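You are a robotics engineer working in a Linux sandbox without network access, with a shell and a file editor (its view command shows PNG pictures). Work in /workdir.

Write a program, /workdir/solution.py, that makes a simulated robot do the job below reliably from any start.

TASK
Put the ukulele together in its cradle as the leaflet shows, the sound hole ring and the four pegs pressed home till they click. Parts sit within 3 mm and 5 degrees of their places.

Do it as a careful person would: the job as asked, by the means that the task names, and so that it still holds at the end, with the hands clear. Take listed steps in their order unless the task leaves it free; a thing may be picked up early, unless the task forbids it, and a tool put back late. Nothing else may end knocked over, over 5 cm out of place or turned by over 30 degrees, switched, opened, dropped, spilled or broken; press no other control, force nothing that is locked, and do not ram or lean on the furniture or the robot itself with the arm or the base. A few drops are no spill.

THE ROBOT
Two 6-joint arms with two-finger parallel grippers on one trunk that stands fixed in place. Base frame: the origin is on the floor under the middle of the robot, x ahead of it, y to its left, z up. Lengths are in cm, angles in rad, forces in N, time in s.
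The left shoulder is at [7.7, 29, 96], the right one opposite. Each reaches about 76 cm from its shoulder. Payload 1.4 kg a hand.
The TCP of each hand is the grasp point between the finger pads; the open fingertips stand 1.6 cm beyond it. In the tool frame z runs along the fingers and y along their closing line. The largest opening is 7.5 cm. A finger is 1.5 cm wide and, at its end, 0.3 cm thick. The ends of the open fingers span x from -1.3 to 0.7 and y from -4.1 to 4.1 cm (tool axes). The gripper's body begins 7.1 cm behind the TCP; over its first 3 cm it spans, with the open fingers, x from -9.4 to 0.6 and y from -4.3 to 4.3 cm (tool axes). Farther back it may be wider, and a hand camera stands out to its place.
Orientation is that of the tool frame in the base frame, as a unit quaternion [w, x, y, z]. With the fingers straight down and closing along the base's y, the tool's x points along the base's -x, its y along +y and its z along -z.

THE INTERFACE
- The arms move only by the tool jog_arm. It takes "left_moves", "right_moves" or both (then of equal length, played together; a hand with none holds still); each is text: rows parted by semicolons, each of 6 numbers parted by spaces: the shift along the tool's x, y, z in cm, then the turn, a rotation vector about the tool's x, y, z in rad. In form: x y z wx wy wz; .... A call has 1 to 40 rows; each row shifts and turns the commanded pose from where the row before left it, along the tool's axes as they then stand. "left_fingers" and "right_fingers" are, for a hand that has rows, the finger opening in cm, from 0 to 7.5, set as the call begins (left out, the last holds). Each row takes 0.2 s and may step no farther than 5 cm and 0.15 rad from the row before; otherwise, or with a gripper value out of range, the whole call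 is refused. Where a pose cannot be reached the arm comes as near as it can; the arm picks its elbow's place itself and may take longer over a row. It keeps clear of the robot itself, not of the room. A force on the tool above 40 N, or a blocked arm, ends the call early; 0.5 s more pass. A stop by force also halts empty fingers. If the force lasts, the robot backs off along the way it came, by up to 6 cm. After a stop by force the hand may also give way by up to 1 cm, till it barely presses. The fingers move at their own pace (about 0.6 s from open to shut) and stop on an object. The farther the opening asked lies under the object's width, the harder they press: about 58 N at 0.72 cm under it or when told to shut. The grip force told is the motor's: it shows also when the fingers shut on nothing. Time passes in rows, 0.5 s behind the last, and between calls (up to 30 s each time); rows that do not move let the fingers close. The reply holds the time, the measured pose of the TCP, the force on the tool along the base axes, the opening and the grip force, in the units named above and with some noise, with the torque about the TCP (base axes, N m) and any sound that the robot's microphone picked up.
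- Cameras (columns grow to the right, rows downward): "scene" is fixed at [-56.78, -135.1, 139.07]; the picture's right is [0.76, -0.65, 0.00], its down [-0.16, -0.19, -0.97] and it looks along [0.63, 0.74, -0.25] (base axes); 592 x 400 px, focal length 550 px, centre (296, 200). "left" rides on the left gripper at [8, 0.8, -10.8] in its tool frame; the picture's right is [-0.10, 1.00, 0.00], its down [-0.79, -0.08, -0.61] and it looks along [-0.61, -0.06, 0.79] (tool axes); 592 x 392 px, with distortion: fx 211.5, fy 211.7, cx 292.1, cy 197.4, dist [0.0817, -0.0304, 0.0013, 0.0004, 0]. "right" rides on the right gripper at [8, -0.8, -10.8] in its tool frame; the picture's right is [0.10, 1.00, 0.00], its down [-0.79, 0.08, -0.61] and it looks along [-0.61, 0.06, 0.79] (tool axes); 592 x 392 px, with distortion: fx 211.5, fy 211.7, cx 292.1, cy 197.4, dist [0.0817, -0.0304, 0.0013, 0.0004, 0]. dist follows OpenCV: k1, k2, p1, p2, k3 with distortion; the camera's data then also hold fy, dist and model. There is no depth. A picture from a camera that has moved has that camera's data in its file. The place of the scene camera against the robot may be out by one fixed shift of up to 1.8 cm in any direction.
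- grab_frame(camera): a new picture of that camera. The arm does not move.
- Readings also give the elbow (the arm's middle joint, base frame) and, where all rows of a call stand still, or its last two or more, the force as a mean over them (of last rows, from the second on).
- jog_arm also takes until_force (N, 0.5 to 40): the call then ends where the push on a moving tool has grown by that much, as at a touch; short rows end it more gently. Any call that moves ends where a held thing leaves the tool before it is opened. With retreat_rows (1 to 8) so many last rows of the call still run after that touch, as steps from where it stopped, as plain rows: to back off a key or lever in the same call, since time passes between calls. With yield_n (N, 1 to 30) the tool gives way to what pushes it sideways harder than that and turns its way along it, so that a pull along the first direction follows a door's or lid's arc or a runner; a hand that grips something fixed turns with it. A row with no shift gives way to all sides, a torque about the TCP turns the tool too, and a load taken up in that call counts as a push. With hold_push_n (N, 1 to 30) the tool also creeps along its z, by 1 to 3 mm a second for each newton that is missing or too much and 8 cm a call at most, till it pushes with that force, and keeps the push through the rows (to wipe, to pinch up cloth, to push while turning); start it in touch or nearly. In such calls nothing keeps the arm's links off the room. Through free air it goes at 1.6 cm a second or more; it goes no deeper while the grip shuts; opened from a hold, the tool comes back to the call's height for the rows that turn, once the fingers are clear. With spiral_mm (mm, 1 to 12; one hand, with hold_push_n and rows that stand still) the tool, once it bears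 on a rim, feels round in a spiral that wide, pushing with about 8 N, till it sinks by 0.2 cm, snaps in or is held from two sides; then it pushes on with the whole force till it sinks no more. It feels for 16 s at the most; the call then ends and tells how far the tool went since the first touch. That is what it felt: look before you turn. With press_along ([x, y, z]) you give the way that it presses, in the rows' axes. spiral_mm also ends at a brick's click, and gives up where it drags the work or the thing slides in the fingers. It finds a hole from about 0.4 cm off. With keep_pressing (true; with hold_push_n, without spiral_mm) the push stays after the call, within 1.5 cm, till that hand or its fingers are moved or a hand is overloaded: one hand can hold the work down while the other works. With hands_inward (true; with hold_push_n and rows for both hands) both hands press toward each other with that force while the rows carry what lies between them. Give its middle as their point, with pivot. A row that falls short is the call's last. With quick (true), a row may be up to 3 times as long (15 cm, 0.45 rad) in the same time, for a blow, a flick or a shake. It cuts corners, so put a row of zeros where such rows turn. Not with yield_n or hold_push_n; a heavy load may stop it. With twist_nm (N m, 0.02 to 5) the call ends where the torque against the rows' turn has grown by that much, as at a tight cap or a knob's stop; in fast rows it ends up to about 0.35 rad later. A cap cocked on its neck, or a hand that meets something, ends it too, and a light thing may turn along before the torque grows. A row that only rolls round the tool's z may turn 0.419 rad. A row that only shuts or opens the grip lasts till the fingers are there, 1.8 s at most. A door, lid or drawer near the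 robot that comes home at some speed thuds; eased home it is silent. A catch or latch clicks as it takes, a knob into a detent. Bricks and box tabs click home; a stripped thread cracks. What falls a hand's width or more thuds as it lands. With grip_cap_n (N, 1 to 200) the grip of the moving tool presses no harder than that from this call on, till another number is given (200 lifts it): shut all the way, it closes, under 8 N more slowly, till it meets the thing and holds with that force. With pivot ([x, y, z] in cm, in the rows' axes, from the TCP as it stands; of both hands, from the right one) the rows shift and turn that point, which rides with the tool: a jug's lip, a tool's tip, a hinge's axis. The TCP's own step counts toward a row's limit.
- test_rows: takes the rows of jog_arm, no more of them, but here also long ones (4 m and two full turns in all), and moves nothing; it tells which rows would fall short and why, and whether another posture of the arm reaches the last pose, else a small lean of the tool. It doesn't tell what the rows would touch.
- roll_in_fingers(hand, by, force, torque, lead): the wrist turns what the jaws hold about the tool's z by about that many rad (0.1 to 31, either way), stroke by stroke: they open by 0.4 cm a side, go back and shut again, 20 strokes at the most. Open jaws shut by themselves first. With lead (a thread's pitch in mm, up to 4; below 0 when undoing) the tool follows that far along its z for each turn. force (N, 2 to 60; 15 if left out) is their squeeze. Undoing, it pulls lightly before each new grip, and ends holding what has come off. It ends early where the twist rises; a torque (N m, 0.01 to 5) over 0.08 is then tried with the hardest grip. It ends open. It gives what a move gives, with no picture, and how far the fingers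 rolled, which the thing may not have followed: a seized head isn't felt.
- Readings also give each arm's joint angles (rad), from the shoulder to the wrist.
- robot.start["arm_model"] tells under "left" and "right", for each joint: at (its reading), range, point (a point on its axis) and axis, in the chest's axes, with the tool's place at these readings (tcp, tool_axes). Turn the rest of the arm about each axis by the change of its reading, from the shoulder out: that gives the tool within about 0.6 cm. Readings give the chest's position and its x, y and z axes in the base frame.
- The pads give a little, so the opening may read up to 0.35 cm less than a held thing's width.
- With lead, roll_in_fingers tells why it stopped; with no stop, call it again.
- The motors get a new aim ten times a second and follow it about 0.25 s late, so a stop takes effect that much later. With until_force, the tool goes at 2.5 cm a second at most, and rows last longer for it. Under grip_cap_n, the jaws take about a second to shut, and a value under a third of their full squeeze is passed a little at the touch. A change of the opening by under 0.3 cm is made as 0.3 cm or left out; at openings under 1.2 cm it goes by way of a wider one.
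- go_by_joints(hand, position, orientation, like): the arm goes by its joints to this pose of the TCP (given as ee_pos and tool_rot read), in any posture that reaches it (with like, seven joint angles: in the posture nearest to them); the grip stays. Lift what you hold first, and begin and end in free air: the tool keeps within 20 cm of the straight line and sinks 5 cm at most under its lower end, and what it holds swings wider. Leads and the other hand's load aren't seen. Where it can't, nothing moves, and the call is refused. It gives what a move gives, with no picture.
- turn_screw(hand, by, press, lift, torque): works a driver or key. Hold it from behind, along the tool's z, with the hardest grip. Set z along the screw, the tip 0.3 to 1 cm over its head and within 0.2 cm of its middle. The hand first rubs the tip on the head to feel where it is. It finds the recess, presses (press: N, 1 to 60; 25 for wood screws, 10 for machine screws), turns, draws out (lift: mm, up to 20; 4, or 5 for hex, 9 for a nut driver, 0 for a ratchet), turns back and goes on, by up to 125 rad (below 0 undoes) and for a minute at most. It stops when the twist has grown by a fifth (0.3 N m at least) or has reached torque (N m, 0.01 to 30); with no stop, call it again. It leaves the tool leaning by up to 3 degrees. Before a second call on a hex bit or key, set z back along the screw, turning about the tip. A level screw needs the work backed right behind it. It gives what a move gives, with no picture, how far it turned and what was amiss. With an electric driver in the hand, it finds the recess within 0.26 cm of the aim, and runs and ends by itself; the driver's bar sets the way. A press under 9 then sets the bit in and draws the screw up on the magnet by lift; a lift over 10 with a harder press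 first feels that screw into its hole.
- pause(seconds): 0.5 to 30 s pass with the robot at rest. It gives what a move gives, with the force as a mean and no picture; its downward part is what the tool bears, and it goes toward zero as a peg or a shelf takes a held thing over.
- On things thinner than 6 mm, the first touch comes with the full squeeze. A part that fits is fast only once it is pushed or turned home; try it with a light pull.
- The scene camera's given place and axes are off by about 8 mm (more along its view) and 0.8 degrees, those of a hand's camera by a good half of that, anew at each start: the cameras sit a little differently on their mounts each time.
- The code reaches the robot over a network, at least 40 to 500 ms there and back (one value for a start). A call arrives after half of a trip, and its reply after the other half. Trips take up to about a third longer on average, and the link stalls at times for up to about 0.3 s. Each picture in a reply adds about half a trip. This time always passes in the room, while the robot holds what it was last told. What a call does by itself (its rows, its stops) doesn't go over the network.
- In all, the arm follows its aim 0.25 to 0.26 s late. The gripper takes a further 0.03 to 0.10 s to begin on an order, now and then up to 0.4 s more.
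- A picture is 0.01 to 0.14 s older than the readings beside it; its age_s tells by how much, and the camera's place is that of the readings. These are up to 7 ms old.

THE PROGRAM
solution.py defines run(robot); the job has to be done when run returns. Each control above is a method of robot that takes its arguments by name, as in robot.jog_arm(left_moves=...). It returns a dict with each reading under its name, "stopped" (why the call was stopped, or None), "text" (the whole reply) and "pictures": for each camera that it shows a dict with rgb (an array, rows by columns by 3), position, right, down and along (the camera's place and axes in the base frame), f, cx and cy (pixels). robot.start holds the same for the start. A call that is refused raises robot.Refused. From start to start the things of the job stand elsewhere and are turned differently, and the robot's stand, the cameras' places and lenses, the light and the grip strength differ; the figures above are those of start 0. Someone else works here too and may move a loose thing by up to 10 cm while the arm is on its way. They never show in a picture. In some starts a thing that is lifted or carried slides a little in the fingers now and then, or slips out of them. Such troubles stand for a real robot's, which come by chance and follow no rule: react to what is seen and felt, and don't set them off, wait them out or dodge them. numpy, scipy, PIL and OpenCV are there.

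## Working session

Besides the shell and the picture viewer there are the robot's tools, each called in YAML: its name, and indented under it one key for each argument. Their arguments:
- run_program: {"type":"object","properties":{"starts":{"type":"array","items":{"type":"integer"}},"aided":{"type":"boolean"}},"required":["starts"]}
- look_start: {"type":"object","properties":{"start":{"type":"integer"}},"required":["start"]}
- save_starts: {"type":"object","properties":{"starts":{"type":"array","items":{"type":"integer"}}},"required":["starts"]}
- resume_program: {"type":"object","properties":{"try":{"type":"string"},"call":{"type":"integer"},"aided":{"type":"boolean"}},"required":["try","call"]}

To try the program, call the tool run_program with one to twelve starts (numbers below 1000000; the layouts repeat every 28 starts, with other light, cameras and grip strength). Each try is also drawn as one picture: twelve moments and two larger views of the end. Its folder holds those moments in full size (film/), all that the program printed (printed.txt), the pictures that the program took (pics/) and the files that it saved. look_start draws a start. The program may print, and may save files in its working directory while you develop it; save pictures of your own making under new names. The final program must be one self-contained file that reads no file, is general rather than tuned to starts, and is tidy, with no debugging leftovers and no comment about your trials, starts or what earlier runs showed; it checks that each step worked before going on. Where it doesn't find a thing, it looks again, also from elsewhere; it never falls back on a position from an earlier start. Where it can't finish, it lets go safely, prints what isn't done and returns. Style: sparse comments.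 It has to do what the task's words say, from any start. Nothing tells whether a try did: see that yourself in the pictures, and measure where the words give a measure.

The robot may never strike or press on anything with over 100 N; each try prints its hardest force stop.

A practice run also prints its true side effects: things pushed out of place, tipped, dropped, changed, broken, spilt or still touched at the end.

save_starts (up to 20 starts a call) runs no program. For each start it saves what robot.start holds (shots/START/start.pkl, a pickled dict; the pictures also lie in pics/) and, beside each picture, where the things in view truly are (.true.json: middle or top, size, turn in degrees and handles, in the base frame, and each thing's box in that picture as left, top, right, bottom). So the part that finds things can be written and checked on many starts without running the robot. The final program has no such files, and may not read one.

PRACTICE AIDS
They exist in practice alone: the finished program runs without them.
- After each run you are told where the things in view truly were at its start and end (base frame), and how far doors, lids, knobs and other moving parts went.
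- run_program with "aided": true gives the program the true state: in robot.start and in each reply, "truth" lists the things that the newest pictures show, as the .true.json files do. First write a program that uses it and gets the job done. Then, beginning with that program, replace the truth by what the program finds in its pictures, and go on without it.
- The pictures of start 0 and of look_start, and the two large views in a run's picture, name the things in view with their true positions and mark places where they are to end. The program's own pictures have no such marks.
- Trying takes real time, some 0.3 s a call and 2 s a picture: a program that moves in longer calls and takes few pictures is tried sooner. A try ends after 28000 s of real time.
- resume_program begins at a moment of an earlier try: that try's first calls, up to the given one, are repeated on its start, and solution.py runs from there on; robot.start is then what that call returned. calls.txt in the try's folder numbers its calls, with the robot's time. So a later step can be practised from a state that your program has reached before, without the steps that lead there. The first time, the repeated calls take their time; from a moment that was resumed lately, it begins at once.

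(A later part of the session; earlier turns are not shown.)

```bash
cd /workdir/dev; cat src/i_hands.py
```

```text
# ---------------------------------------------------------------- handling

# Where a part is pressed on, how far the fingers are open for that, and the force.
PRESSES = dict(neck=((0, .7, 0), .6, 12), fretboard=((0, -7, .56), 2, 5), nut=((0, 0, 1.1), 1.5, 3), ring=((0, 0, .32), 4.35, 18),
               bridge=((0, .6, .9), 2, 6), saddle=((0, 0, 1.1), 1.5, 3))
# Places across a peg hole to try, and how far from home a peg may be to stay in its hole and to fit between the fingers.
POKES = ((0, 0), (0, .18), (0, -.18), (.2, .05), (-.2, .05), (.15, .32), (-.15, .32), (.2, -.25), (-.2, -.25))
THREADED, SQUEEZABLE = 3.5, 2.6
DEEP = 2.6  # a neck that is no farther from home than this would lift the body with it


class Fit:
    """A held part on its way into a seat."""

    def __init__(self, arm, seat, turn):
        self.arm, self.part, self.seat, self.turn, self.tilt = arm, arm.held, seat, turn, 0 * Z

    @property
    def probes(self):
        return apply(self.part.T, self.seat.probes)

    def goal(self, short=0., off=0 * Z, twist=0.):
        """The tool's pose with the part so far short of its place, beside it, tilted and twisted."""
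        twisted = turned_about(self.seat.probes.mean(0), rot(self.tilt + twist * Z))
        return moved(self.seat.T @ twisted @ self.turn @ inv(self.part.T), off - short * self.seat.way)

    def left(self):
        return self.arm.short_of(self.goal(), self.probes, self.seat.way)

    def off(self):
        return (apply(self.arm.T, self.probes) - apply(self.goal(self.left()), self.probes)).mean(0)

    def hover(self, clearance, off=0 * Z, tolerance=.04, tries=8):
        self.arm.settle(self.goal(self.seat.entry + clearance, off), self.probes, self.seat.way, tolerance, tries)

    def advance(self, short, off, twist=0., **options):
        return self.arm.advance(self.goal(short, off, twist), self.probes, self.seat.way, **options)

    def touch_down(self, height, off):
        """Lowers the part lightly onto what lies about so high over its place."""
        self.hover(.4, off, .06)
        self.advance(height + .25, off, stride=.2, patience=1.)
        self.advance(-.3, off, stride=.2, patience=.5)
        return self.left()

    def ease(self):
        """Takes off the sideways load and keeps the downward one."""
        lag = (apply(self.arm.pose_at(self.arm.aim), self.probes) - apply(self.arm.T, self.probes)).mean(0)
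        self.arm.follow([self.arm.T, moved(self.arm.T, lag * (-1, -1, 0))])

    def wipe(self, way, beyond, most, until=lambda: False):
        """Slides the part over what it bears on, till it is caught or so far beyond its place."""
        self.arm.advance(self.goal(0, beyond * way), self.probes, way, stride=.15, steer_till=9, most=most, bearing=-Z, until=until)

    def twist(self, angles, until=lambda: False):
        """Turns the part to and fro under the load that it bears."""
        for a, b in zip(angles, angles[1:]):
            for start in np.arange(a, b, 1.5 * np.sign(b - a)):
                if until():
                    return
                self.arm.follow([self.goal(twist=(start + k * np.sign(b - a) / 2) * DEG) for k in range(4)])
                log('  twist', start, self.left(), self.off(), truth(self.part)) #DEV

    def back_out(self, clearance):
        self.arm.relax()
        self.arm.line(moved(self.arm.T, (self.left() - self.seat.entry - clearance) * self.seat.way), .5)


class Hands(Scene):
    """The moves that touch things."""

    def take_hold(self, arm, T, width, name, on_floor=False):
        way = T[:3, 2]
        arm.exit = -3.5 * way
        arm.settle(backed(T, 1.6), FINGERTIPS, way, .08)
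        if arm.advance(T, FINGERTIPS, way, stride=.45) and arm.short_of(T, FINGERTIPS, way) > .3:
            raise Trouble('the fingers met something beside the %s' % name)
        arm.relax()
        arm.settle(T, FINGERTIPS, 0 * way, .08, 5)
        if on_floor:
            arm.advance(T, FINGERTIPS, -Z, .4, .15, patience=.5)
        arm.grip(0)
        log('gripped', name, width, arm.opening, gap(T, arm.T) * (1, 1, 1, 57, 57, 57)) #DEV
        arm.relax()
        return width - .5 < arm.opening < width + .3

    def pick(self, arm, part, grasp, hole=None):
        grasps = GRASPS[part.name]
        G, span, planned = grasps.approach[grasp], grasps.span[grasp], part.T @ grasps.approach[grasp]
        self.travel(arm, backed(planned, HOVER), opening_for(span, GAP + .4))
        part.loosen(.3, 3)
        view = self.look(arm, part)
        if part.name == 'bridge':
            self.face(part, view)
        if part.name == 'ring':
            part.T = min((part.T @ turn for turn in SYMMETRIES['ring']), key=lambda T: norm(gap(planned, T @ G)[3:]))
        change = gap(planned, part.T @ G)
        if norm(change[:3]) > 1.2 or norm(change[3:]) > 10 * DEG:
            raise Trouble('the %s lies otherwise than planned' % part.name)
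        part.tried.append((arm, grasp))
        arm.line(backed(part.T @ G, 2), opening=opening_for(span))
        self.look(arm, part, *[self.neck] * bool(hole))
        if hole:
            part.T = hole.hanging(part)
        if not self.take_hold(arm, part.T @ G, grasps.width[grasp], part.name, grasps.up[grasp, 2] == 0):
            self.lose(part)
            raise Trouble('the %s was missed' % part.name)
        tip = pose(FINGERTIPS[0])
        slip = gap(tip, inv(arm.T) @ part.T @ G @ tip) * (1, 0, 1, 0, 1, 0)
        part.T, part.riding, part.flat, arm.held = tip @ step(slip) @ inv(grasps.T[grasp] @ tip), True, False, part
        part.cov, part.not_at, part.handled, arm.exit = part.doubt(.04, 1.5), [], True, 3 * Z

    def lift(self, arm):
        arm.retreat(moved(arm.T, 2.8 * Z), .8)
        arm.exit = None
        self.look(arm, arm.held)

    def leave(self, arm):
        """Opens the fingers a little and draws them back."""
        arm.relax()
        T, part, arm.exit = arm.T, arm.held, -3.5 * arm.T[:3, 2]
        arm.grip(min(arm.opening + 1, 7.5))
        if part:
            part.T, part.riding, part.flat, arm.held = T @ part.T, False, False, None
            part.cov = part.doubt(.12, 2.5)
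        arm.retreat(backed(arm.T, 2), .6)
        arm.retreat(moved(backed(arm.T, 2), Z), 1.5, max(arm.opening, 4))
        arm.exit = None

    def put_down(self, arm, spot):
        part = arm.held
        self.travel(arm, moved(spot @ inv(part.T), 2 * Z))
        if part.found:
            self.look(arm, part)
        arm.exit = 3 * Z
        arm.advance(spot @ inv(part.T), FINGERTIPS, -Z, .2, .35, patience=.6)
        self.leave(arm)
        if part.name != 'peg':
            middle, yaw = apply(spot, part.middle), rotvec(part.T[:3, :3] @ spot[:3, :3].T)[2]
            part.T = moved(turned_about(middle, rot(yaw * Z)) @ spot, (part.place - middle) * (1, 1, 0))
            part.flat, part.cov = part.name != 'neck', part.doubt((.15, .15, .03), (.3, .3, 2.5))
        self.look(arm, part)

    def lay_aside(self, arm):
        space, part = self.space(), arm.held
        placed = self.placed(arm)
        spots, cost = free_spots(part, space, rot(np.sign(placed.T[2, 1]) * np.pi / 2 * X) if lies_on_side(placed) else RESTING[part.name][0])
        tool = spots @ inv(part.T)
        cost = cost + strain(arm, [tool, backed(tool, 4)], [(space, moved(tool, .3 * Z), min(arm.opening + 1, 7.5))]).clip(0, 50)
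        cost = cost + 50 * (leeway(arm.joints(tool)) < 0) + .03 * norm(tool[:, :3, 3] - arm.T[:3, 3])
        if not len(cost):
            raise Trouble('there is no room for the %s' % part.name)
        self.put_down(arm, spots[cost.argmin()])

    def insert(self, fit):
        """Brings the held part over its seat and feels it in."""
        arm, part, seat = fit.arm, fit.part, fit.seat
        feel = dict(neck=self.sink_neck, nut=self.slide_nut, ring=self.sink_ring).get(part.name, self.wipe_in)
        for attempt in range(4 if part.name == 'nut' else 7):
            if not attempt or part.name == 'fretboard':
                self.travel(arm, fit.goal(seat.entry + 1.5, -5.5 * X * (part.name == 'fretboard')))
                self.look(arm, part, *[self.neck] * (seat.carrier is self.neck))
            if part.name == 'fretboard':
                arm.line(fit.goal(seat.entry + 1.2))
            arm.line(fit.goal(seat.entry + .45))
            fit.hover(.45, tolerance=.1, tries=4)
            self.look(arm, part, *[self.neck] * (part.name == 'nut'))
            arm.exit = (seat.entry + 1) * Z
            done = feel(fit, np.cross(self.random.normal(0, .025 * min(attempt, 4), 3), Z))
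            log('insert', part.name, attempt, done, fit.left(), fit.off(), truth(part)) #DEV
            if done:
                return
            fit.back_out(.35)
        raise Trouble('the %s does not go in' % part.name)

    def sink_neck(self, fit, off):
        """Tips the neck so that one corner of its dovetail dips into the socket, and wipes that corner into its place.
        There the heel may still bear on the rim, so it is drawn back a little."""
        arm, seat, side = fit.arm, fit.seat, self.random.choice((-1, 1))
        corner, entered = unit(side * X + Y), lambda: fit.left() < seat.entry - .6
        fit.tilt = np.array([-2.5, 3 * side, 0]) * DEG
        fit.touch_down(seat.entry, off - .35 * corner)
        for way, beyond, most in (corner, .45, 1.), (-Y, .35, .6):
            fit.wipe(way, beyond, most, entered)
            fit.ease()
        fit.advance(0, fit.off(), stride=.2, steer_till=9, most=.4, until=entered)
        fit.twist((0, 3, -3, 0), entered)
        for pitch in (-.7, -3, 1.3, -5, -.7):
            if entered() and fit.left() > .15:
                fit.tilt = pitch * DEG * X
                arm.relax()
                arm.line(fit.goal(fit.left(), fit.off()))
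                arm.press(fit.goal(), apply(fit.part.T, seat.probes.mean(0) + 2 * Z), seat.way, 3, sway=1.3 * DEG)
        fit.tilt = 0 * Z
        arm.relax()
        return fit.left() < DEEP

    def sink_ring(self, fit, off):
        fit.hover(.35, off)
        fit.advance(0, off, stride=.2, steer_till=.5, patience=.55)
        return fit.left() < .6

    def wipe_in(self, fit, off):
        """Sets the part down beside its seat, which tells the rim's height, and wipes it to and fro till it drops."""
        arm, ahead = fit.arm, unit(fit.arm.T[:3, 0] * (-1, -1, 0))
        rim = fit.touch_down(fit.seat.entry, off - .55 * ahead)
        dropped = lambda: fit.left() < min(rim - .28, .25)
        for k, aside in enumerate((0, .09, -.09)):
            way = ahead * (-1) ** k
            T = fit.goal(0, off + .52 * way + aside * np.cross(Z, ahead))
            caught = arm.advance(T, fit.probes, way, stride=.13, patience=1.1, bearing=-Z, until=dropped)
            if caught or dropped():
                fit.advance(-.4, fit.off(), stride=.2, patience=.3)
                fit.twist((0, 4.5, -4.5, 0), dropped)
            log('wipe', k, caught, rim, fit.left(), fit.off(), truth(fit.part)) #DEV
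            if dropped() or caught and k:
                break
        return dropped()

    def slide_nut(self, fit, off):
        """Wipes the nut over the head to the fretboard's end and back. It leans, so that its rear edge catches in the groove."""
        arm, way = fit.arm, fit.seat.T[:3, 1]
        fit.tilt = NUT_TILT
        fit.touch_down(.36, -.45 * way)
        fit.wipe(way, .35, 1.)
        log('against', fit.left(), fit.off(), truth(fit.part)) #DEV
        fit.ease()
        fit.wipe(-way, .3, .7)
        log('back', fit.left(), fit.off(), truth(fit.part)) #DEV
        fit.twist((0, 1.5, -1.5, 0))
        leant, fit.tilt = fit.goal(), 0 * Z
        arm.follow([leant @ step(share * gap(leant, fit.goal())) for share in np.linspace(0, 1, 7)])
        fit.ease()
        fit.advance(-.1, fit.off(), stride=.2, steer_till=9, most=.3)
        arm.relax()
        self.look(arm, fit.part, self.neck)
        return fit.left() < .4 and abs(fit.off() @ way) < .22

    def thread(self, fit):
        """Finds the hole with the peg's tip."""
        arm, part, seat = fit.arm, fit.part, fit.seat
        self.look(arm, part, self.neck)
        for y, z in POKES:
            fit.hover(1.5, tolerance=.1, tries=4)
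            self.look(arm, part, self.neck)
            fit.hover(1.3, y * Y + z * Z, .07)
            arm.exit = -(seat.entry + 1) * seat.way
            fit.advance(seat.entry - 2.2, y * Y + z * Z, patience=.6, most=1.6)
            arm.relax()
            self.look(arm, part, self.neck)
            log('insert peg', y, z, fit.left(), fit.off(), seat.misfit(self.placed(arm)), truth(part)) #DEV
            if fit.left() < THREADED and seat.holds(self.placed(arm)):
                return
            fit.back_out(1.5)
        raise Trouble('the peg does not go in')

    def start_peg(self, fit, started):
        """Works the held peg in as far as it goes lightly; its tip circles in the hole to get past catches."""
        arm, part, seat = fit.arm, fit.part, fit.seat
        if started:
            arm.exit = -(seat.entry + 1) * seat.way
            self.look(arm, part, self.neck)
        else:
            self.travel(arm, fit.goal(seat.entry + 2))
        if started and fit.left() > THREADED:
            fit.back_out(1.5)
        if fit.left() > THREADED:
            self.thread(fit)
        arm.exit = None
        for sway in (1.5, 2.5, 3.5) * 3:
            if fit.left() < SQUEEZABLE - .2:
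                return
            arm.line(fit.goal(fit.left(), fit.off() * Y))
            arm.press(fit.goal(1.8, fit.off()), apply(part.T, -6.3 * X), seat.way, 2.6, 0, .5, sway * DEG)
            arm.relax()
            self.look(arm, part, self.neck)
            log('wobble', sway, fit.left(), fit.off(), truth(part)) #DEV

    def squeeze_peg(self, part, seat):
        """Presses a started peg home between the fingers: one on its button, the other in the slot of the head."""
        span = lambda: BUTTON_TO_SLOT - seat.misfit(part)[0]
        free = lambda: min(.5, (7.5 - span()) / 2)
        holds = list(itertools.product((1, -1), np.arange(-45, 46, 7.5), (0, .3, -.3)))
        poses, space, options = np.array([seat.T @ vice(*hold, span(), free()) for hold in holds]), self.space(part), []
        for arm in self.arms:
            cost = strain(arm, [poses, backed(poses, 3)], [(space, poses, span() + 2 * free())])
            cost += [(lean / 45) ** 2 + abs(aside) for _, lean, aside in holds]
            options.append((cost.min(), arm, holds[cost.argmin()]))
        cost, arm, hold = min(options, key=lambda option: option[0])
        log('SQUEEZE', cost, arm.name, hold, span()) #DEV
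        if np.isinf(cost):
            raise Trouble('the peg cannot be pressed home')
        tool = lambda *width: seat.T @ vice(*hold, *width)
        self.travel(arm, backed(tool(span(), free()), 3), span() + 2 * free())
        self.look(arm, part, self.neck)
        arm.line(backed(tool(span(), free()), 1.4), opening=span() + 2 * free())
        self.look(arm, part, self.neck)
        if span() > BUTTON_TO_SLOT + SQUEEZABLE + .1:
            return arm
        T, tips = tool(span(), free()), np.outer((-1, 1), arm.opening / 2 * Y) + FINGERTIPS
        arm.exit, arm.heard, way = -3.5 * T[:3, 2], '', T[:3, 2]
        arm.settle(backed(T, 1.2), tips, way, .08, 5)
        arm.advance(backed(T, .3), tips, way, patience=1.)
        arm.advance(T, tips, way, .25, .15, patience=.4)
        arm.relax()
        if arm.short_of(T, tips, way) > .35:
            raise Trouble('the finger does not go into the slot')
        width, stuck = span(), 0
        arm.grip(width - .1)
        while not arm.clicked() and stuck < 4:
            before, onward = arm.opening, np.clip(arm.opening - .3, BUTTON_TO_SLOT, width)
            rocks = [tool(onward) @ turned_about(FINGERTIPS[0], rot(1.5 * DEG * rot(a * np.pi / 4 * Y) @ X)) for a in range(9 * (stuck > 0))]
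            arm.follow([tool(width), *rocks, tool(onward)], before - .5, 2)
            width, stuck = onward, stuck + 1 if arm.opening > before - .1 else 0
            log('  squeeze', arm.opening, stuck, gap(tool(arm.opening + .1), arm.T) * (1, 1, 1, 57, 57, 57), truth(part)) #DEV
            if arm.opening < BUTTON_TO_SLOT - .5:
                break
        seat.felt = arm.clicked()
        log('PEG', seat.felt, truth(part)) #DEV
        part.T = moved(part.T, np.clip(span() - arm.opening - .1, 0, span() - BUTTON_TO_SLOT) * seat.way)
        self.leave(arm)
        return arm

    @staticmethod
    def placed(arm):
        part = copy.copy(arm.held)
        part.T = arm.T @ part.T
        return part

    def touch(self, place, opening):
        """Sets the fingertips of one of the arms on a place; returns the arm and its pose."""
        space, options = self.space(), []
        for arm in self.arms:
            turns = np.array([leaning(a * DEG, lean * DEG) for a in range(0, 360, 10) for lean in (8, 16, 24, 32, 40, 46, 52)])
            poses = np.array([pose(place() - R @ TIP, R) for R in turns])
            cost = strain(arm, [moved(poses, -1.5 * Z), moved(poses, 3 * Z)], [(space, moved(poses, .9 * Z), opening)])
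            outward = unit((place() - shoulder(arm.side) - arm.errors[:3]) * (1, 1, 0))
            cost += 1.5 * (1 + turns[:, 2, 2]) + 2 * (1 + unit(turns[:, :, 0] * (1, 1, 0)) @ outward)
            options.append((cost.min() + .02 * norm(place() - arm.T[:3, 3]), arm, turns[cost.argmin()]))
        cost, arm, R = min(options, key=lambda option: option[0])
        if np.isinf(cost):
            raise Trouble('a place cannot be pressed on')
        log('touch', arm.name, cost, R[:, 2]) #DEV
        self.travel(arm, pose(place() + 2.2 * Z - R @ TIP, R), opening)
        self.look(arm)
        T, arm.exit = pose(place() - R @ TIP, R), 3.5 * Z
        arm.settle(moved(T, .9 * Z), TIP[None], -Z, .08, 4)
        arm.advance(T, TIP[None], -Z, 3, .3, patience=.5)
        return arm, T

    def withdraw(self, arm, opening=None):
        arm.relax()
        if arm.exit is not None:
            shift, arm.exit = arm.exit, None
            arm.retreat(moved(arm.T, shift), opening=opening)

    def press_down(self, part, seat):
        spot, opening, limit = PRESSES[part.name]
        self.arms[0].heard = self.arms[1].heard = ''
        arm, T = self.touch(lambda: apply(part.T, spot), opening)
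        if not arm.clicked():
            arm.press(T, TIP, -Z, limit, 3)
        arm.relax()
        flush = (apply(arm.T, TIP) - apply(seat.T, spot))[2] < .2
        log('PRESSED', part.name, apply(arm.T, TIP) - apply(seat.T, spot), truth(part)) #DEV
        self.withdraw(arm, 5)
        seat.felt = arm.clicked() if seat.kind == 'ring' else part is self.neck and flush
        return arm

    def pinch(self, parts, chosen, shift=(0, 0, 0), room=GAP):
        """Grips one of some fitted parts where it sits, by the easiest of the chosen grasps, shifted in the part's axes."""
        grasps, options = GRASPS[parts[0].name], []
        for part, arm in itertools.product(parts, self.arms):
            cost = grasps.cost[chosen] + strain_lying(arm, grasps, chosen, part.T, self.space(part))
            options.append((cost.min(), arm, part, chosen[cost.argmin()]))
        cost, arm, part, k = min(options, key=lambda option: option[0])
        if np.isinf(cost):
            raise Trouble('the %s cannot be reached' % part.name)
        tool = lambda: part.T @ moved(grasps.T[k], shift)
        self.travel(arm, backed(tool(), 3), opening_for(grasps.width[k], room))
        self.look(arm, self.neck)
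        if not self.take_hold(arm, tool(), grasps.width[k], part.name):
            raise Trouble('the %s was missed' % part.name)
        return arm, part

    def centre_nut(self, nut, seat):
        """Pinches the nut together with the neck, which makes their sides flush."""
        nut.move_to(seat.T)
        seat.carrier.riders.append(nut)
        try:
            arm, _ = self.pinch([nut], np.flatnonzero((GRASPS['nut'].up[:, 2] > .6) & (GRASPS['nut'].width > 3)), (0, .35, -.55), 1.3)
        finally:
            seat.carrier.riders.remove(nut)
        self.leave(arm)
        return arm

    def haul(self, shifts):
        """Slides the board along x with both hands, each by its own shift. The world frame goes with the board."""
        space, holds = self.space(), {}
        for arm in self.arms:
            cost, *holds[arm] = plan_haul(arm, shifts, space)
            log('HAUL', arm.name, holds[arm][0], cost, apply(holds[arm][1], TIP), np.arccos(-holds[arm][1][2, 2]) / DEG) #DEV
            if np.isinf(cost):
                raise Trouble('the board cannot be held')
        for arm in self.arms:
            self.park(arm)
        for arm, (_, T, width) in holds.items():
            self.travel(arm, backed(T, 3), opening_for(width), alone=False)
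            self.look(arm)
            if not self.take_hold(arm, T, width, 'board'):
                raise Trouble('the board was missed')
        ends = lambda: np.array([apply(arm.T, TIP) for arm in self.arms]) * (1, 1, 0)
        before, way = ends(), np.sign(sum(shifts)) * X
        left = {arm: shift * way[0] for arm, (shift, _, _) in holds.items()}
        pushes = {arm: arm.pushes(moved(arm.T, left[arm] * way), TIP, way, 1.2, rise=.4 * (way[0] < 0)) for arm in holds}
        try:
            for arm in self.arms * 40:
                if left[arm] > max(0, left[arm.partner] - 2):
                    force, left[arm] = next(pushes[arm])
                    if force > 16:
                        break
        finally:
            for arm in self.arms:
                arm.relax()
            after = ends()
            turn = np.cross(unit(before[0] - before[1]), unit(after[0] - after[1]))
            self.rebase(pose(before.mean(0), rot(-turn)) @ pose(-after.mean(0)))
        for arm in self.arms:
            self.leave(arm)
        for arm in self.arms:
            self.look(arm)
            log('HAULED', self.table.T[:2, 3], rotvec(self.table.T[:3, :3])[2] / DEG, arm.errors[:3], truth(self.body)) #DEV

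    def rebase(self, M):
        for arm in self.arms:
            arm.errors = arm.rebased(M)
            arm.unlearn()
        self.table.T, self.views = M @ self.table.T, []
        for part in self.standing():
            if part.floor() == TABLE_Z:
                part.T = M @ part.T
                part.loosen(.5, 2)
            elif part.points[:, 2].min() < -.4:
                self.lose(part)
```

```bash
cd /workdir/dev; cat src/j_job.py
```

```text
# ---------------------------------------------------------------- the job

NEAR = (54, 48.5)  # how far before the base the body's middle line may lie, at the left and at the right hand
CLICKING = ('ring', 'peg')
LEANING_NUT = pose((0, .02, .24)) @ turned_about(.55 * Z, rot(-23 * DEG * X))


class Job(Hands):
    def __init__(self, robot):
        super().__init__(robot)
        self.located, self.hauls = set(), 0
        self.seats = seats_of(self.body, self.neck, self.named('bridge'))

    def survey(self):
        for arm in self.arms:
            if arm not in self.located:
                self.station(arm.partner, *PARK)
                self.locate(arm)
                self.located.add(arm)
        for place in (0, -47, 0), (1, 21, 0):
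            self.glance(place)
        for part in self.parts:
            if not part.found:
                self.find(part, 6 if part.name == 'saddle' else 14)
                log('FOUND', part.name, part.found, part.place) #DEV

    def need(self, part):
        if not part.found and not self.find(part):
            raise Trouble('the %s was not found' % part.name)

    def move(self, part, seat, later=None):
        """Picks a part up and brings it to a better spot, or into its seat; then it returns the arm."""
        route = plan(self.arms, part, seat, self.space(part), later)
        if np.isinf(route.cost):
            part.loosen(.5, 5)
            self.look_at(part.place, part)
            raise Trouble('the %s cannot be taken' % part.name)
        arm, G = route.arm, GRASPS[part.name].T[route.grasp] #DEV
        log('ROUTE', part.name, route.cost, arm.name, 'lean/tilt', np.arcsin(G[2, :2]) / DEG, G[:3, 3], part.place, isinstance(route.target, tuple) or route.target[:3, 3]) #DEV
        arm, started = route.arm, part.name == 'peg' and seat.holds(part)
        turn = seat.turn_of(part.T)
        self.pick(arm, part, route.grasp, seat if started else None)
        if not started:
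            self.lift(arm)
            if not isinstance(route.target, tuple):
                self.put_down(arm, route.target)
                part.tried = []
                return None
            turn = route.target[1]
        fit, arm.heard = Fit(arm, seat, turn), ''
        if part.name == 'peg':
            self.start_peg(fit, started)
        else:
            self.insert(fit)
        seat.felt = arm.clicked() if part.name in CLICKING else part is self.neck and fit.left() < .15
        self.leave(arm)
        return self.centre_nut(part, seat) if part.name == 'nut' else arm

    def clear_away(self, in_the_way, later):
        for part in self.parts:
            for _ in range(3):
                if part.last_seen is not None:
                    self.need(part)
                if part.found and not part.seat and in_the_way(part):
                    self.move(part, next(seat for seat in self.seats if seat.kind == part.name), later)

    def bring_near(self):
        """Draws the board to where the hands reach the whole neck from above."""
        shifts = [min(near + arm.errors[0], 0) for arm, near in zip(self.arms, NEAR)]
        if shifts[1] > -1.3 or self.hauls > 3:
            return
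        later = [copy.copy(arm) for arm in self.arms]
        for arm, shift in zip(later, shifts):
            arm.errors = arm.rebased(pose(-shift * X))
        self.clear_away(lambda part: part.place[0] < -21.5 or (part.points < (-22, 99, -.3)).all(1).any(), later)
        self.hauls += 1
        self.haul(shifts)
        if NEAR[1] + self.arms[1].errors[0] < -1.3:
            raise Trouble('the board is still far off')

    def clear_neck_rest(self):
        under = lambda part: part is not self.neck and (abs(part.points[:, :2] - (0, -27)) < (2.8, 15)).all(1).any()
        self.clear_away(under, self.arms)

    def work_on(self, part, seat):
        """Presses or centres a part that has started into its seat, twice at most; else moves it."""
        self.need(part)
        started = seat.holds(part) and (seat.kind != 'peg' or seat.misfit(part)[0] > -SQUEEZABLE)
        seat.presses = seat.presses + 1 if started and (seat.presses < 2 or part is self.neck) else 0
        if seat.kind == 'peg' and seat.holds(part):
            part.T = seat.hanging(part)
        if not seat.presses:
            return self.move(part, seat)
        if seat.kind == 'peg':
            return self.squeeze_peg(part, seat)
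        if seat.kind == 'nut' and abs(seat.misfit(part)[0]) > HOME['nut'][0]:
            return self.centre_nut(part, seat)
        return self.press_down(part, seat)

    def fill(self, seat):
        loose = [part for part in self.parts if part.name == seat.kind and not part.seat]
        for _ in range(6):
            part = min(loose, key=lambda part: (not part.found, not seat.holds(part), part.place[0]))
            if not seat.felt:
                arm = self.work_on(part, seat)
                if not arm:
                    continue
            log('RELEASED', part.name, seat.felt, truth(part)) #DEV
            if seat.felt or seat.kind in HOME and self.confirm(part, seat):
                part.seat, seat.part, seat.presses, part.found, part.tried = seat, part, 0, True, []
                if part is self.neck:
                    self.look(arm, part)
                else:
                    part.move_to(seat.T)
                    seat.carrier.riders.append(part)
                return
            if seat.kind not in HOME:
                self.look(arm, part, *[self.neck] * (seat.carrier is self.neck))
        raise Trouble('the %s is not home' % seat.kind)

    def confirm(self, part, seat):
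        """Whether a part is home, by a picture from above and one from the side, and two more in case of doubt."""
        riders, focus = seat.carrier.riders, [self.neck] * (seat.carrier is self.neck)
        for _ in range(2):
            part.move_to(seat.T)
            part.flat, part.cov, seen, leaning = False, part.doubt(.3, 8), True, 0
            for along in (None, unit(X - .45 * Z)):
                seat.carrier.riders, part.mute = riders + [part] * (part not in riders), True
                try:
                    view = self.look_at(part.place, *focus, nearest=13, along=along)
                finally:
                    seat.carrier.riders, part.mute = riders, False
                things = self.fixtures + self.standing() + hand_things(view.opening)
                share, count = view.fit(things, [part], (6, 3, 2), part.group(), 2)[part]
                there, shown = presence(view, things, part)
                log('CONFIRM', part.name, share, int(count), there, shown, unit(part.place - (view.T @ view.mount)[:3, 3]), norm(part.place - (view.T @ view.mount)[:3, 3]), seat.misfit(part), gap(seat.T, part.T)[3:] / DEG, truth(part)) #DEV
                snap(view, things) #DEV
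                seen = seen and share > .5 and there > .4
                if part.name == 'nut':
                    leaning += self.suits(view, things, part, seat.T @ LEANING_NUT) - self.suits(view, things, part, seat.T)
                    log('CONFIRM lean', leaning) #DEV
            if seen and part.name == 'nut' and leaning > -.2 and seat.misfit(part)[1] > -.4:
                part.T = seat.T @ pose(seat.misfit(part)[0] * X) @ LEANING_NUT
            if seen and seat.holds(part, HOME):
                part.move_to(seat.T)
                return True
            if seen and seat.holds(part):
                return False
        if not seen:
            self.lose(part)
        return False

    @staticmethod
    def suits(view, things, nut, T):
        """How well a picture suits the nut in a pose, wherever along its groove."""
        before, nut.T = poses_of([nut]), T
        nut.cov = nut.doubt((.25, .05, .05), (1.5, .5, 1), False)
        score = view.fit(things, [nut], (4, 2, 2), [nut], 1.5)[nut][0] + 2 * presence(view, things, nut)[0]
        restore(before)
        return score

    def inspect(self):
        """Looks at the parts that only lie in their seats, and takes any that has moved as loose again."""
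        for seat in self.seats[1:]:
            if seat.part and seat.kind not in CLICKING and not self.confirm(seat.part, seat):
                for part in seat.part.group():
                    part.seat.carrier.riders.remove(part)
                    part.seat.part, part.seat = None, None

    def askew(self):
        """The angle between the neck and the body."""
        self.look_at((0, -14, TOP), self.body, self.neck, nearest=27)
        log('ASKEW', gap(self.seats[0].T, self.neck.T) * (1, 1, 1, 57, 57, 57), gap(np.eye(4), self.body.T) * (1, 1, 1, 57, 57, 57), truth(self.neck)) #DEV
        return gap(self.seats[0].T, self.neck.T)[5]

    def straighten(self):
        """The joint has play: swings the head by a peg till the neck is in line with the body."""
        for _ in range(5):
            angle = self.askew()
            if abs(angle) < .3 * DEG:
                return
            arm, part = self.pinch([seat.part for seat in self.seats[6:8]], np.flatnonzero(GRASPS['peg'].final))
            shift = angle * (part.place[1] - self.neck.T[1, 3]) * X
            arm.advance(moved(arm.T, shift), FINGERTIPS, unit(shift), 0, .2, patience=2)
            self.neck.move_to(self.neck.T @ pose(turn=rot(-angle * Z)))
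            self.leave(arm)
        raise Trouble('the neck stays askew')

    def put_back(self):
        for _ in range(3):
            shifts = [apply(self.table.T, (0, y, 0))[0] for y in HAND_LINES]
            if max(shifts) < 2.5:
                return
            self.haul(np.maximum(shifts, 0))

    def recover(self):
        """Gets both hands clear and empty."""
        for arm in self.arms:
            part = arm.held
            if part:
                arm.grip(0)
            if part and arm.opening < .08 and not (part.name == 'saddle' and part.found):
                self.lose(part)
                part.T, part.riding, arm.held = arm.T @ part.T, False, None
            stays = arm.held and (part is self.neck or part.name == 'peg' and arm.exit is None)
            if stays and any(seat.holds(self.placed(arm)) for seat in self.seats if seat.kind == part.name):
                self.leave(arm)
            if not arm.held and arm.exit is not None:
                arm.relax()
                arm.grip(min(arm.opening + 1, 7.5))
            self.withdraw(arm)
        for arm in self.arms:
            if arm.held:
                self.lay_aside(arm)
            if arm.mismatches > 1:
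                self.park(arm.partner)
                self.park(arm)
                arm.unlearn()
                self.locate(arm)

    def attempt(self, step, *arguments, tries=8):
        for k in range(tries):
            try:
                if k:
                    self.recover()
                step(*arguments)
                checkpoint(self) #DEV
                return
            except (Trouble, self.robot.Refused) as trouble:
                log('TROUBLE', step.__name__, trouble) #DEV
                reason = trouble
        raise Trouble(reason)

    def assemble(self):
        self.attempt(self.survey)
        self.attempt(self.bring_near)
        if not self.neck.seat:
            self.attempt(self.clear_neck_rest)
        for _ in range(8):
            try:
                for seat in self.seats:
                    if not seat.part:
                        self.attempt(self.fill, seat, tries=4)
                self.attempt(self.straighten)
            except Trouble as trouble:
                print('Checking the work so far, since', trouble)
                self.attempt(self.recover)
            self.attempt(self.inspect)
            if all(seat.part for seat in self.seats):
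                return

    def finish(self):
        self.recover()
        self.put_back()
        if all(seat.part for seat in self.seats):
            self.straighten()

    def rest(self):
        self.recover()
        for arm in self.arms:
            self.park(arm)


def run(robot):
    job = Job(robot)
    for phase in (job.assemble, lambda: job.attempt(job.finish, tries=4), lambda: job.attempt(job.rest, tries=3)):
        try:
            phase()
        except Trouble as trouble:
            print('Gave up:', trouble)
    missing = [seat.kind for seat in job.seats if not seat.part]
    print('Not fitted: ' + ', '.join(missing) if missing else 'The ukulele is put together.')
```

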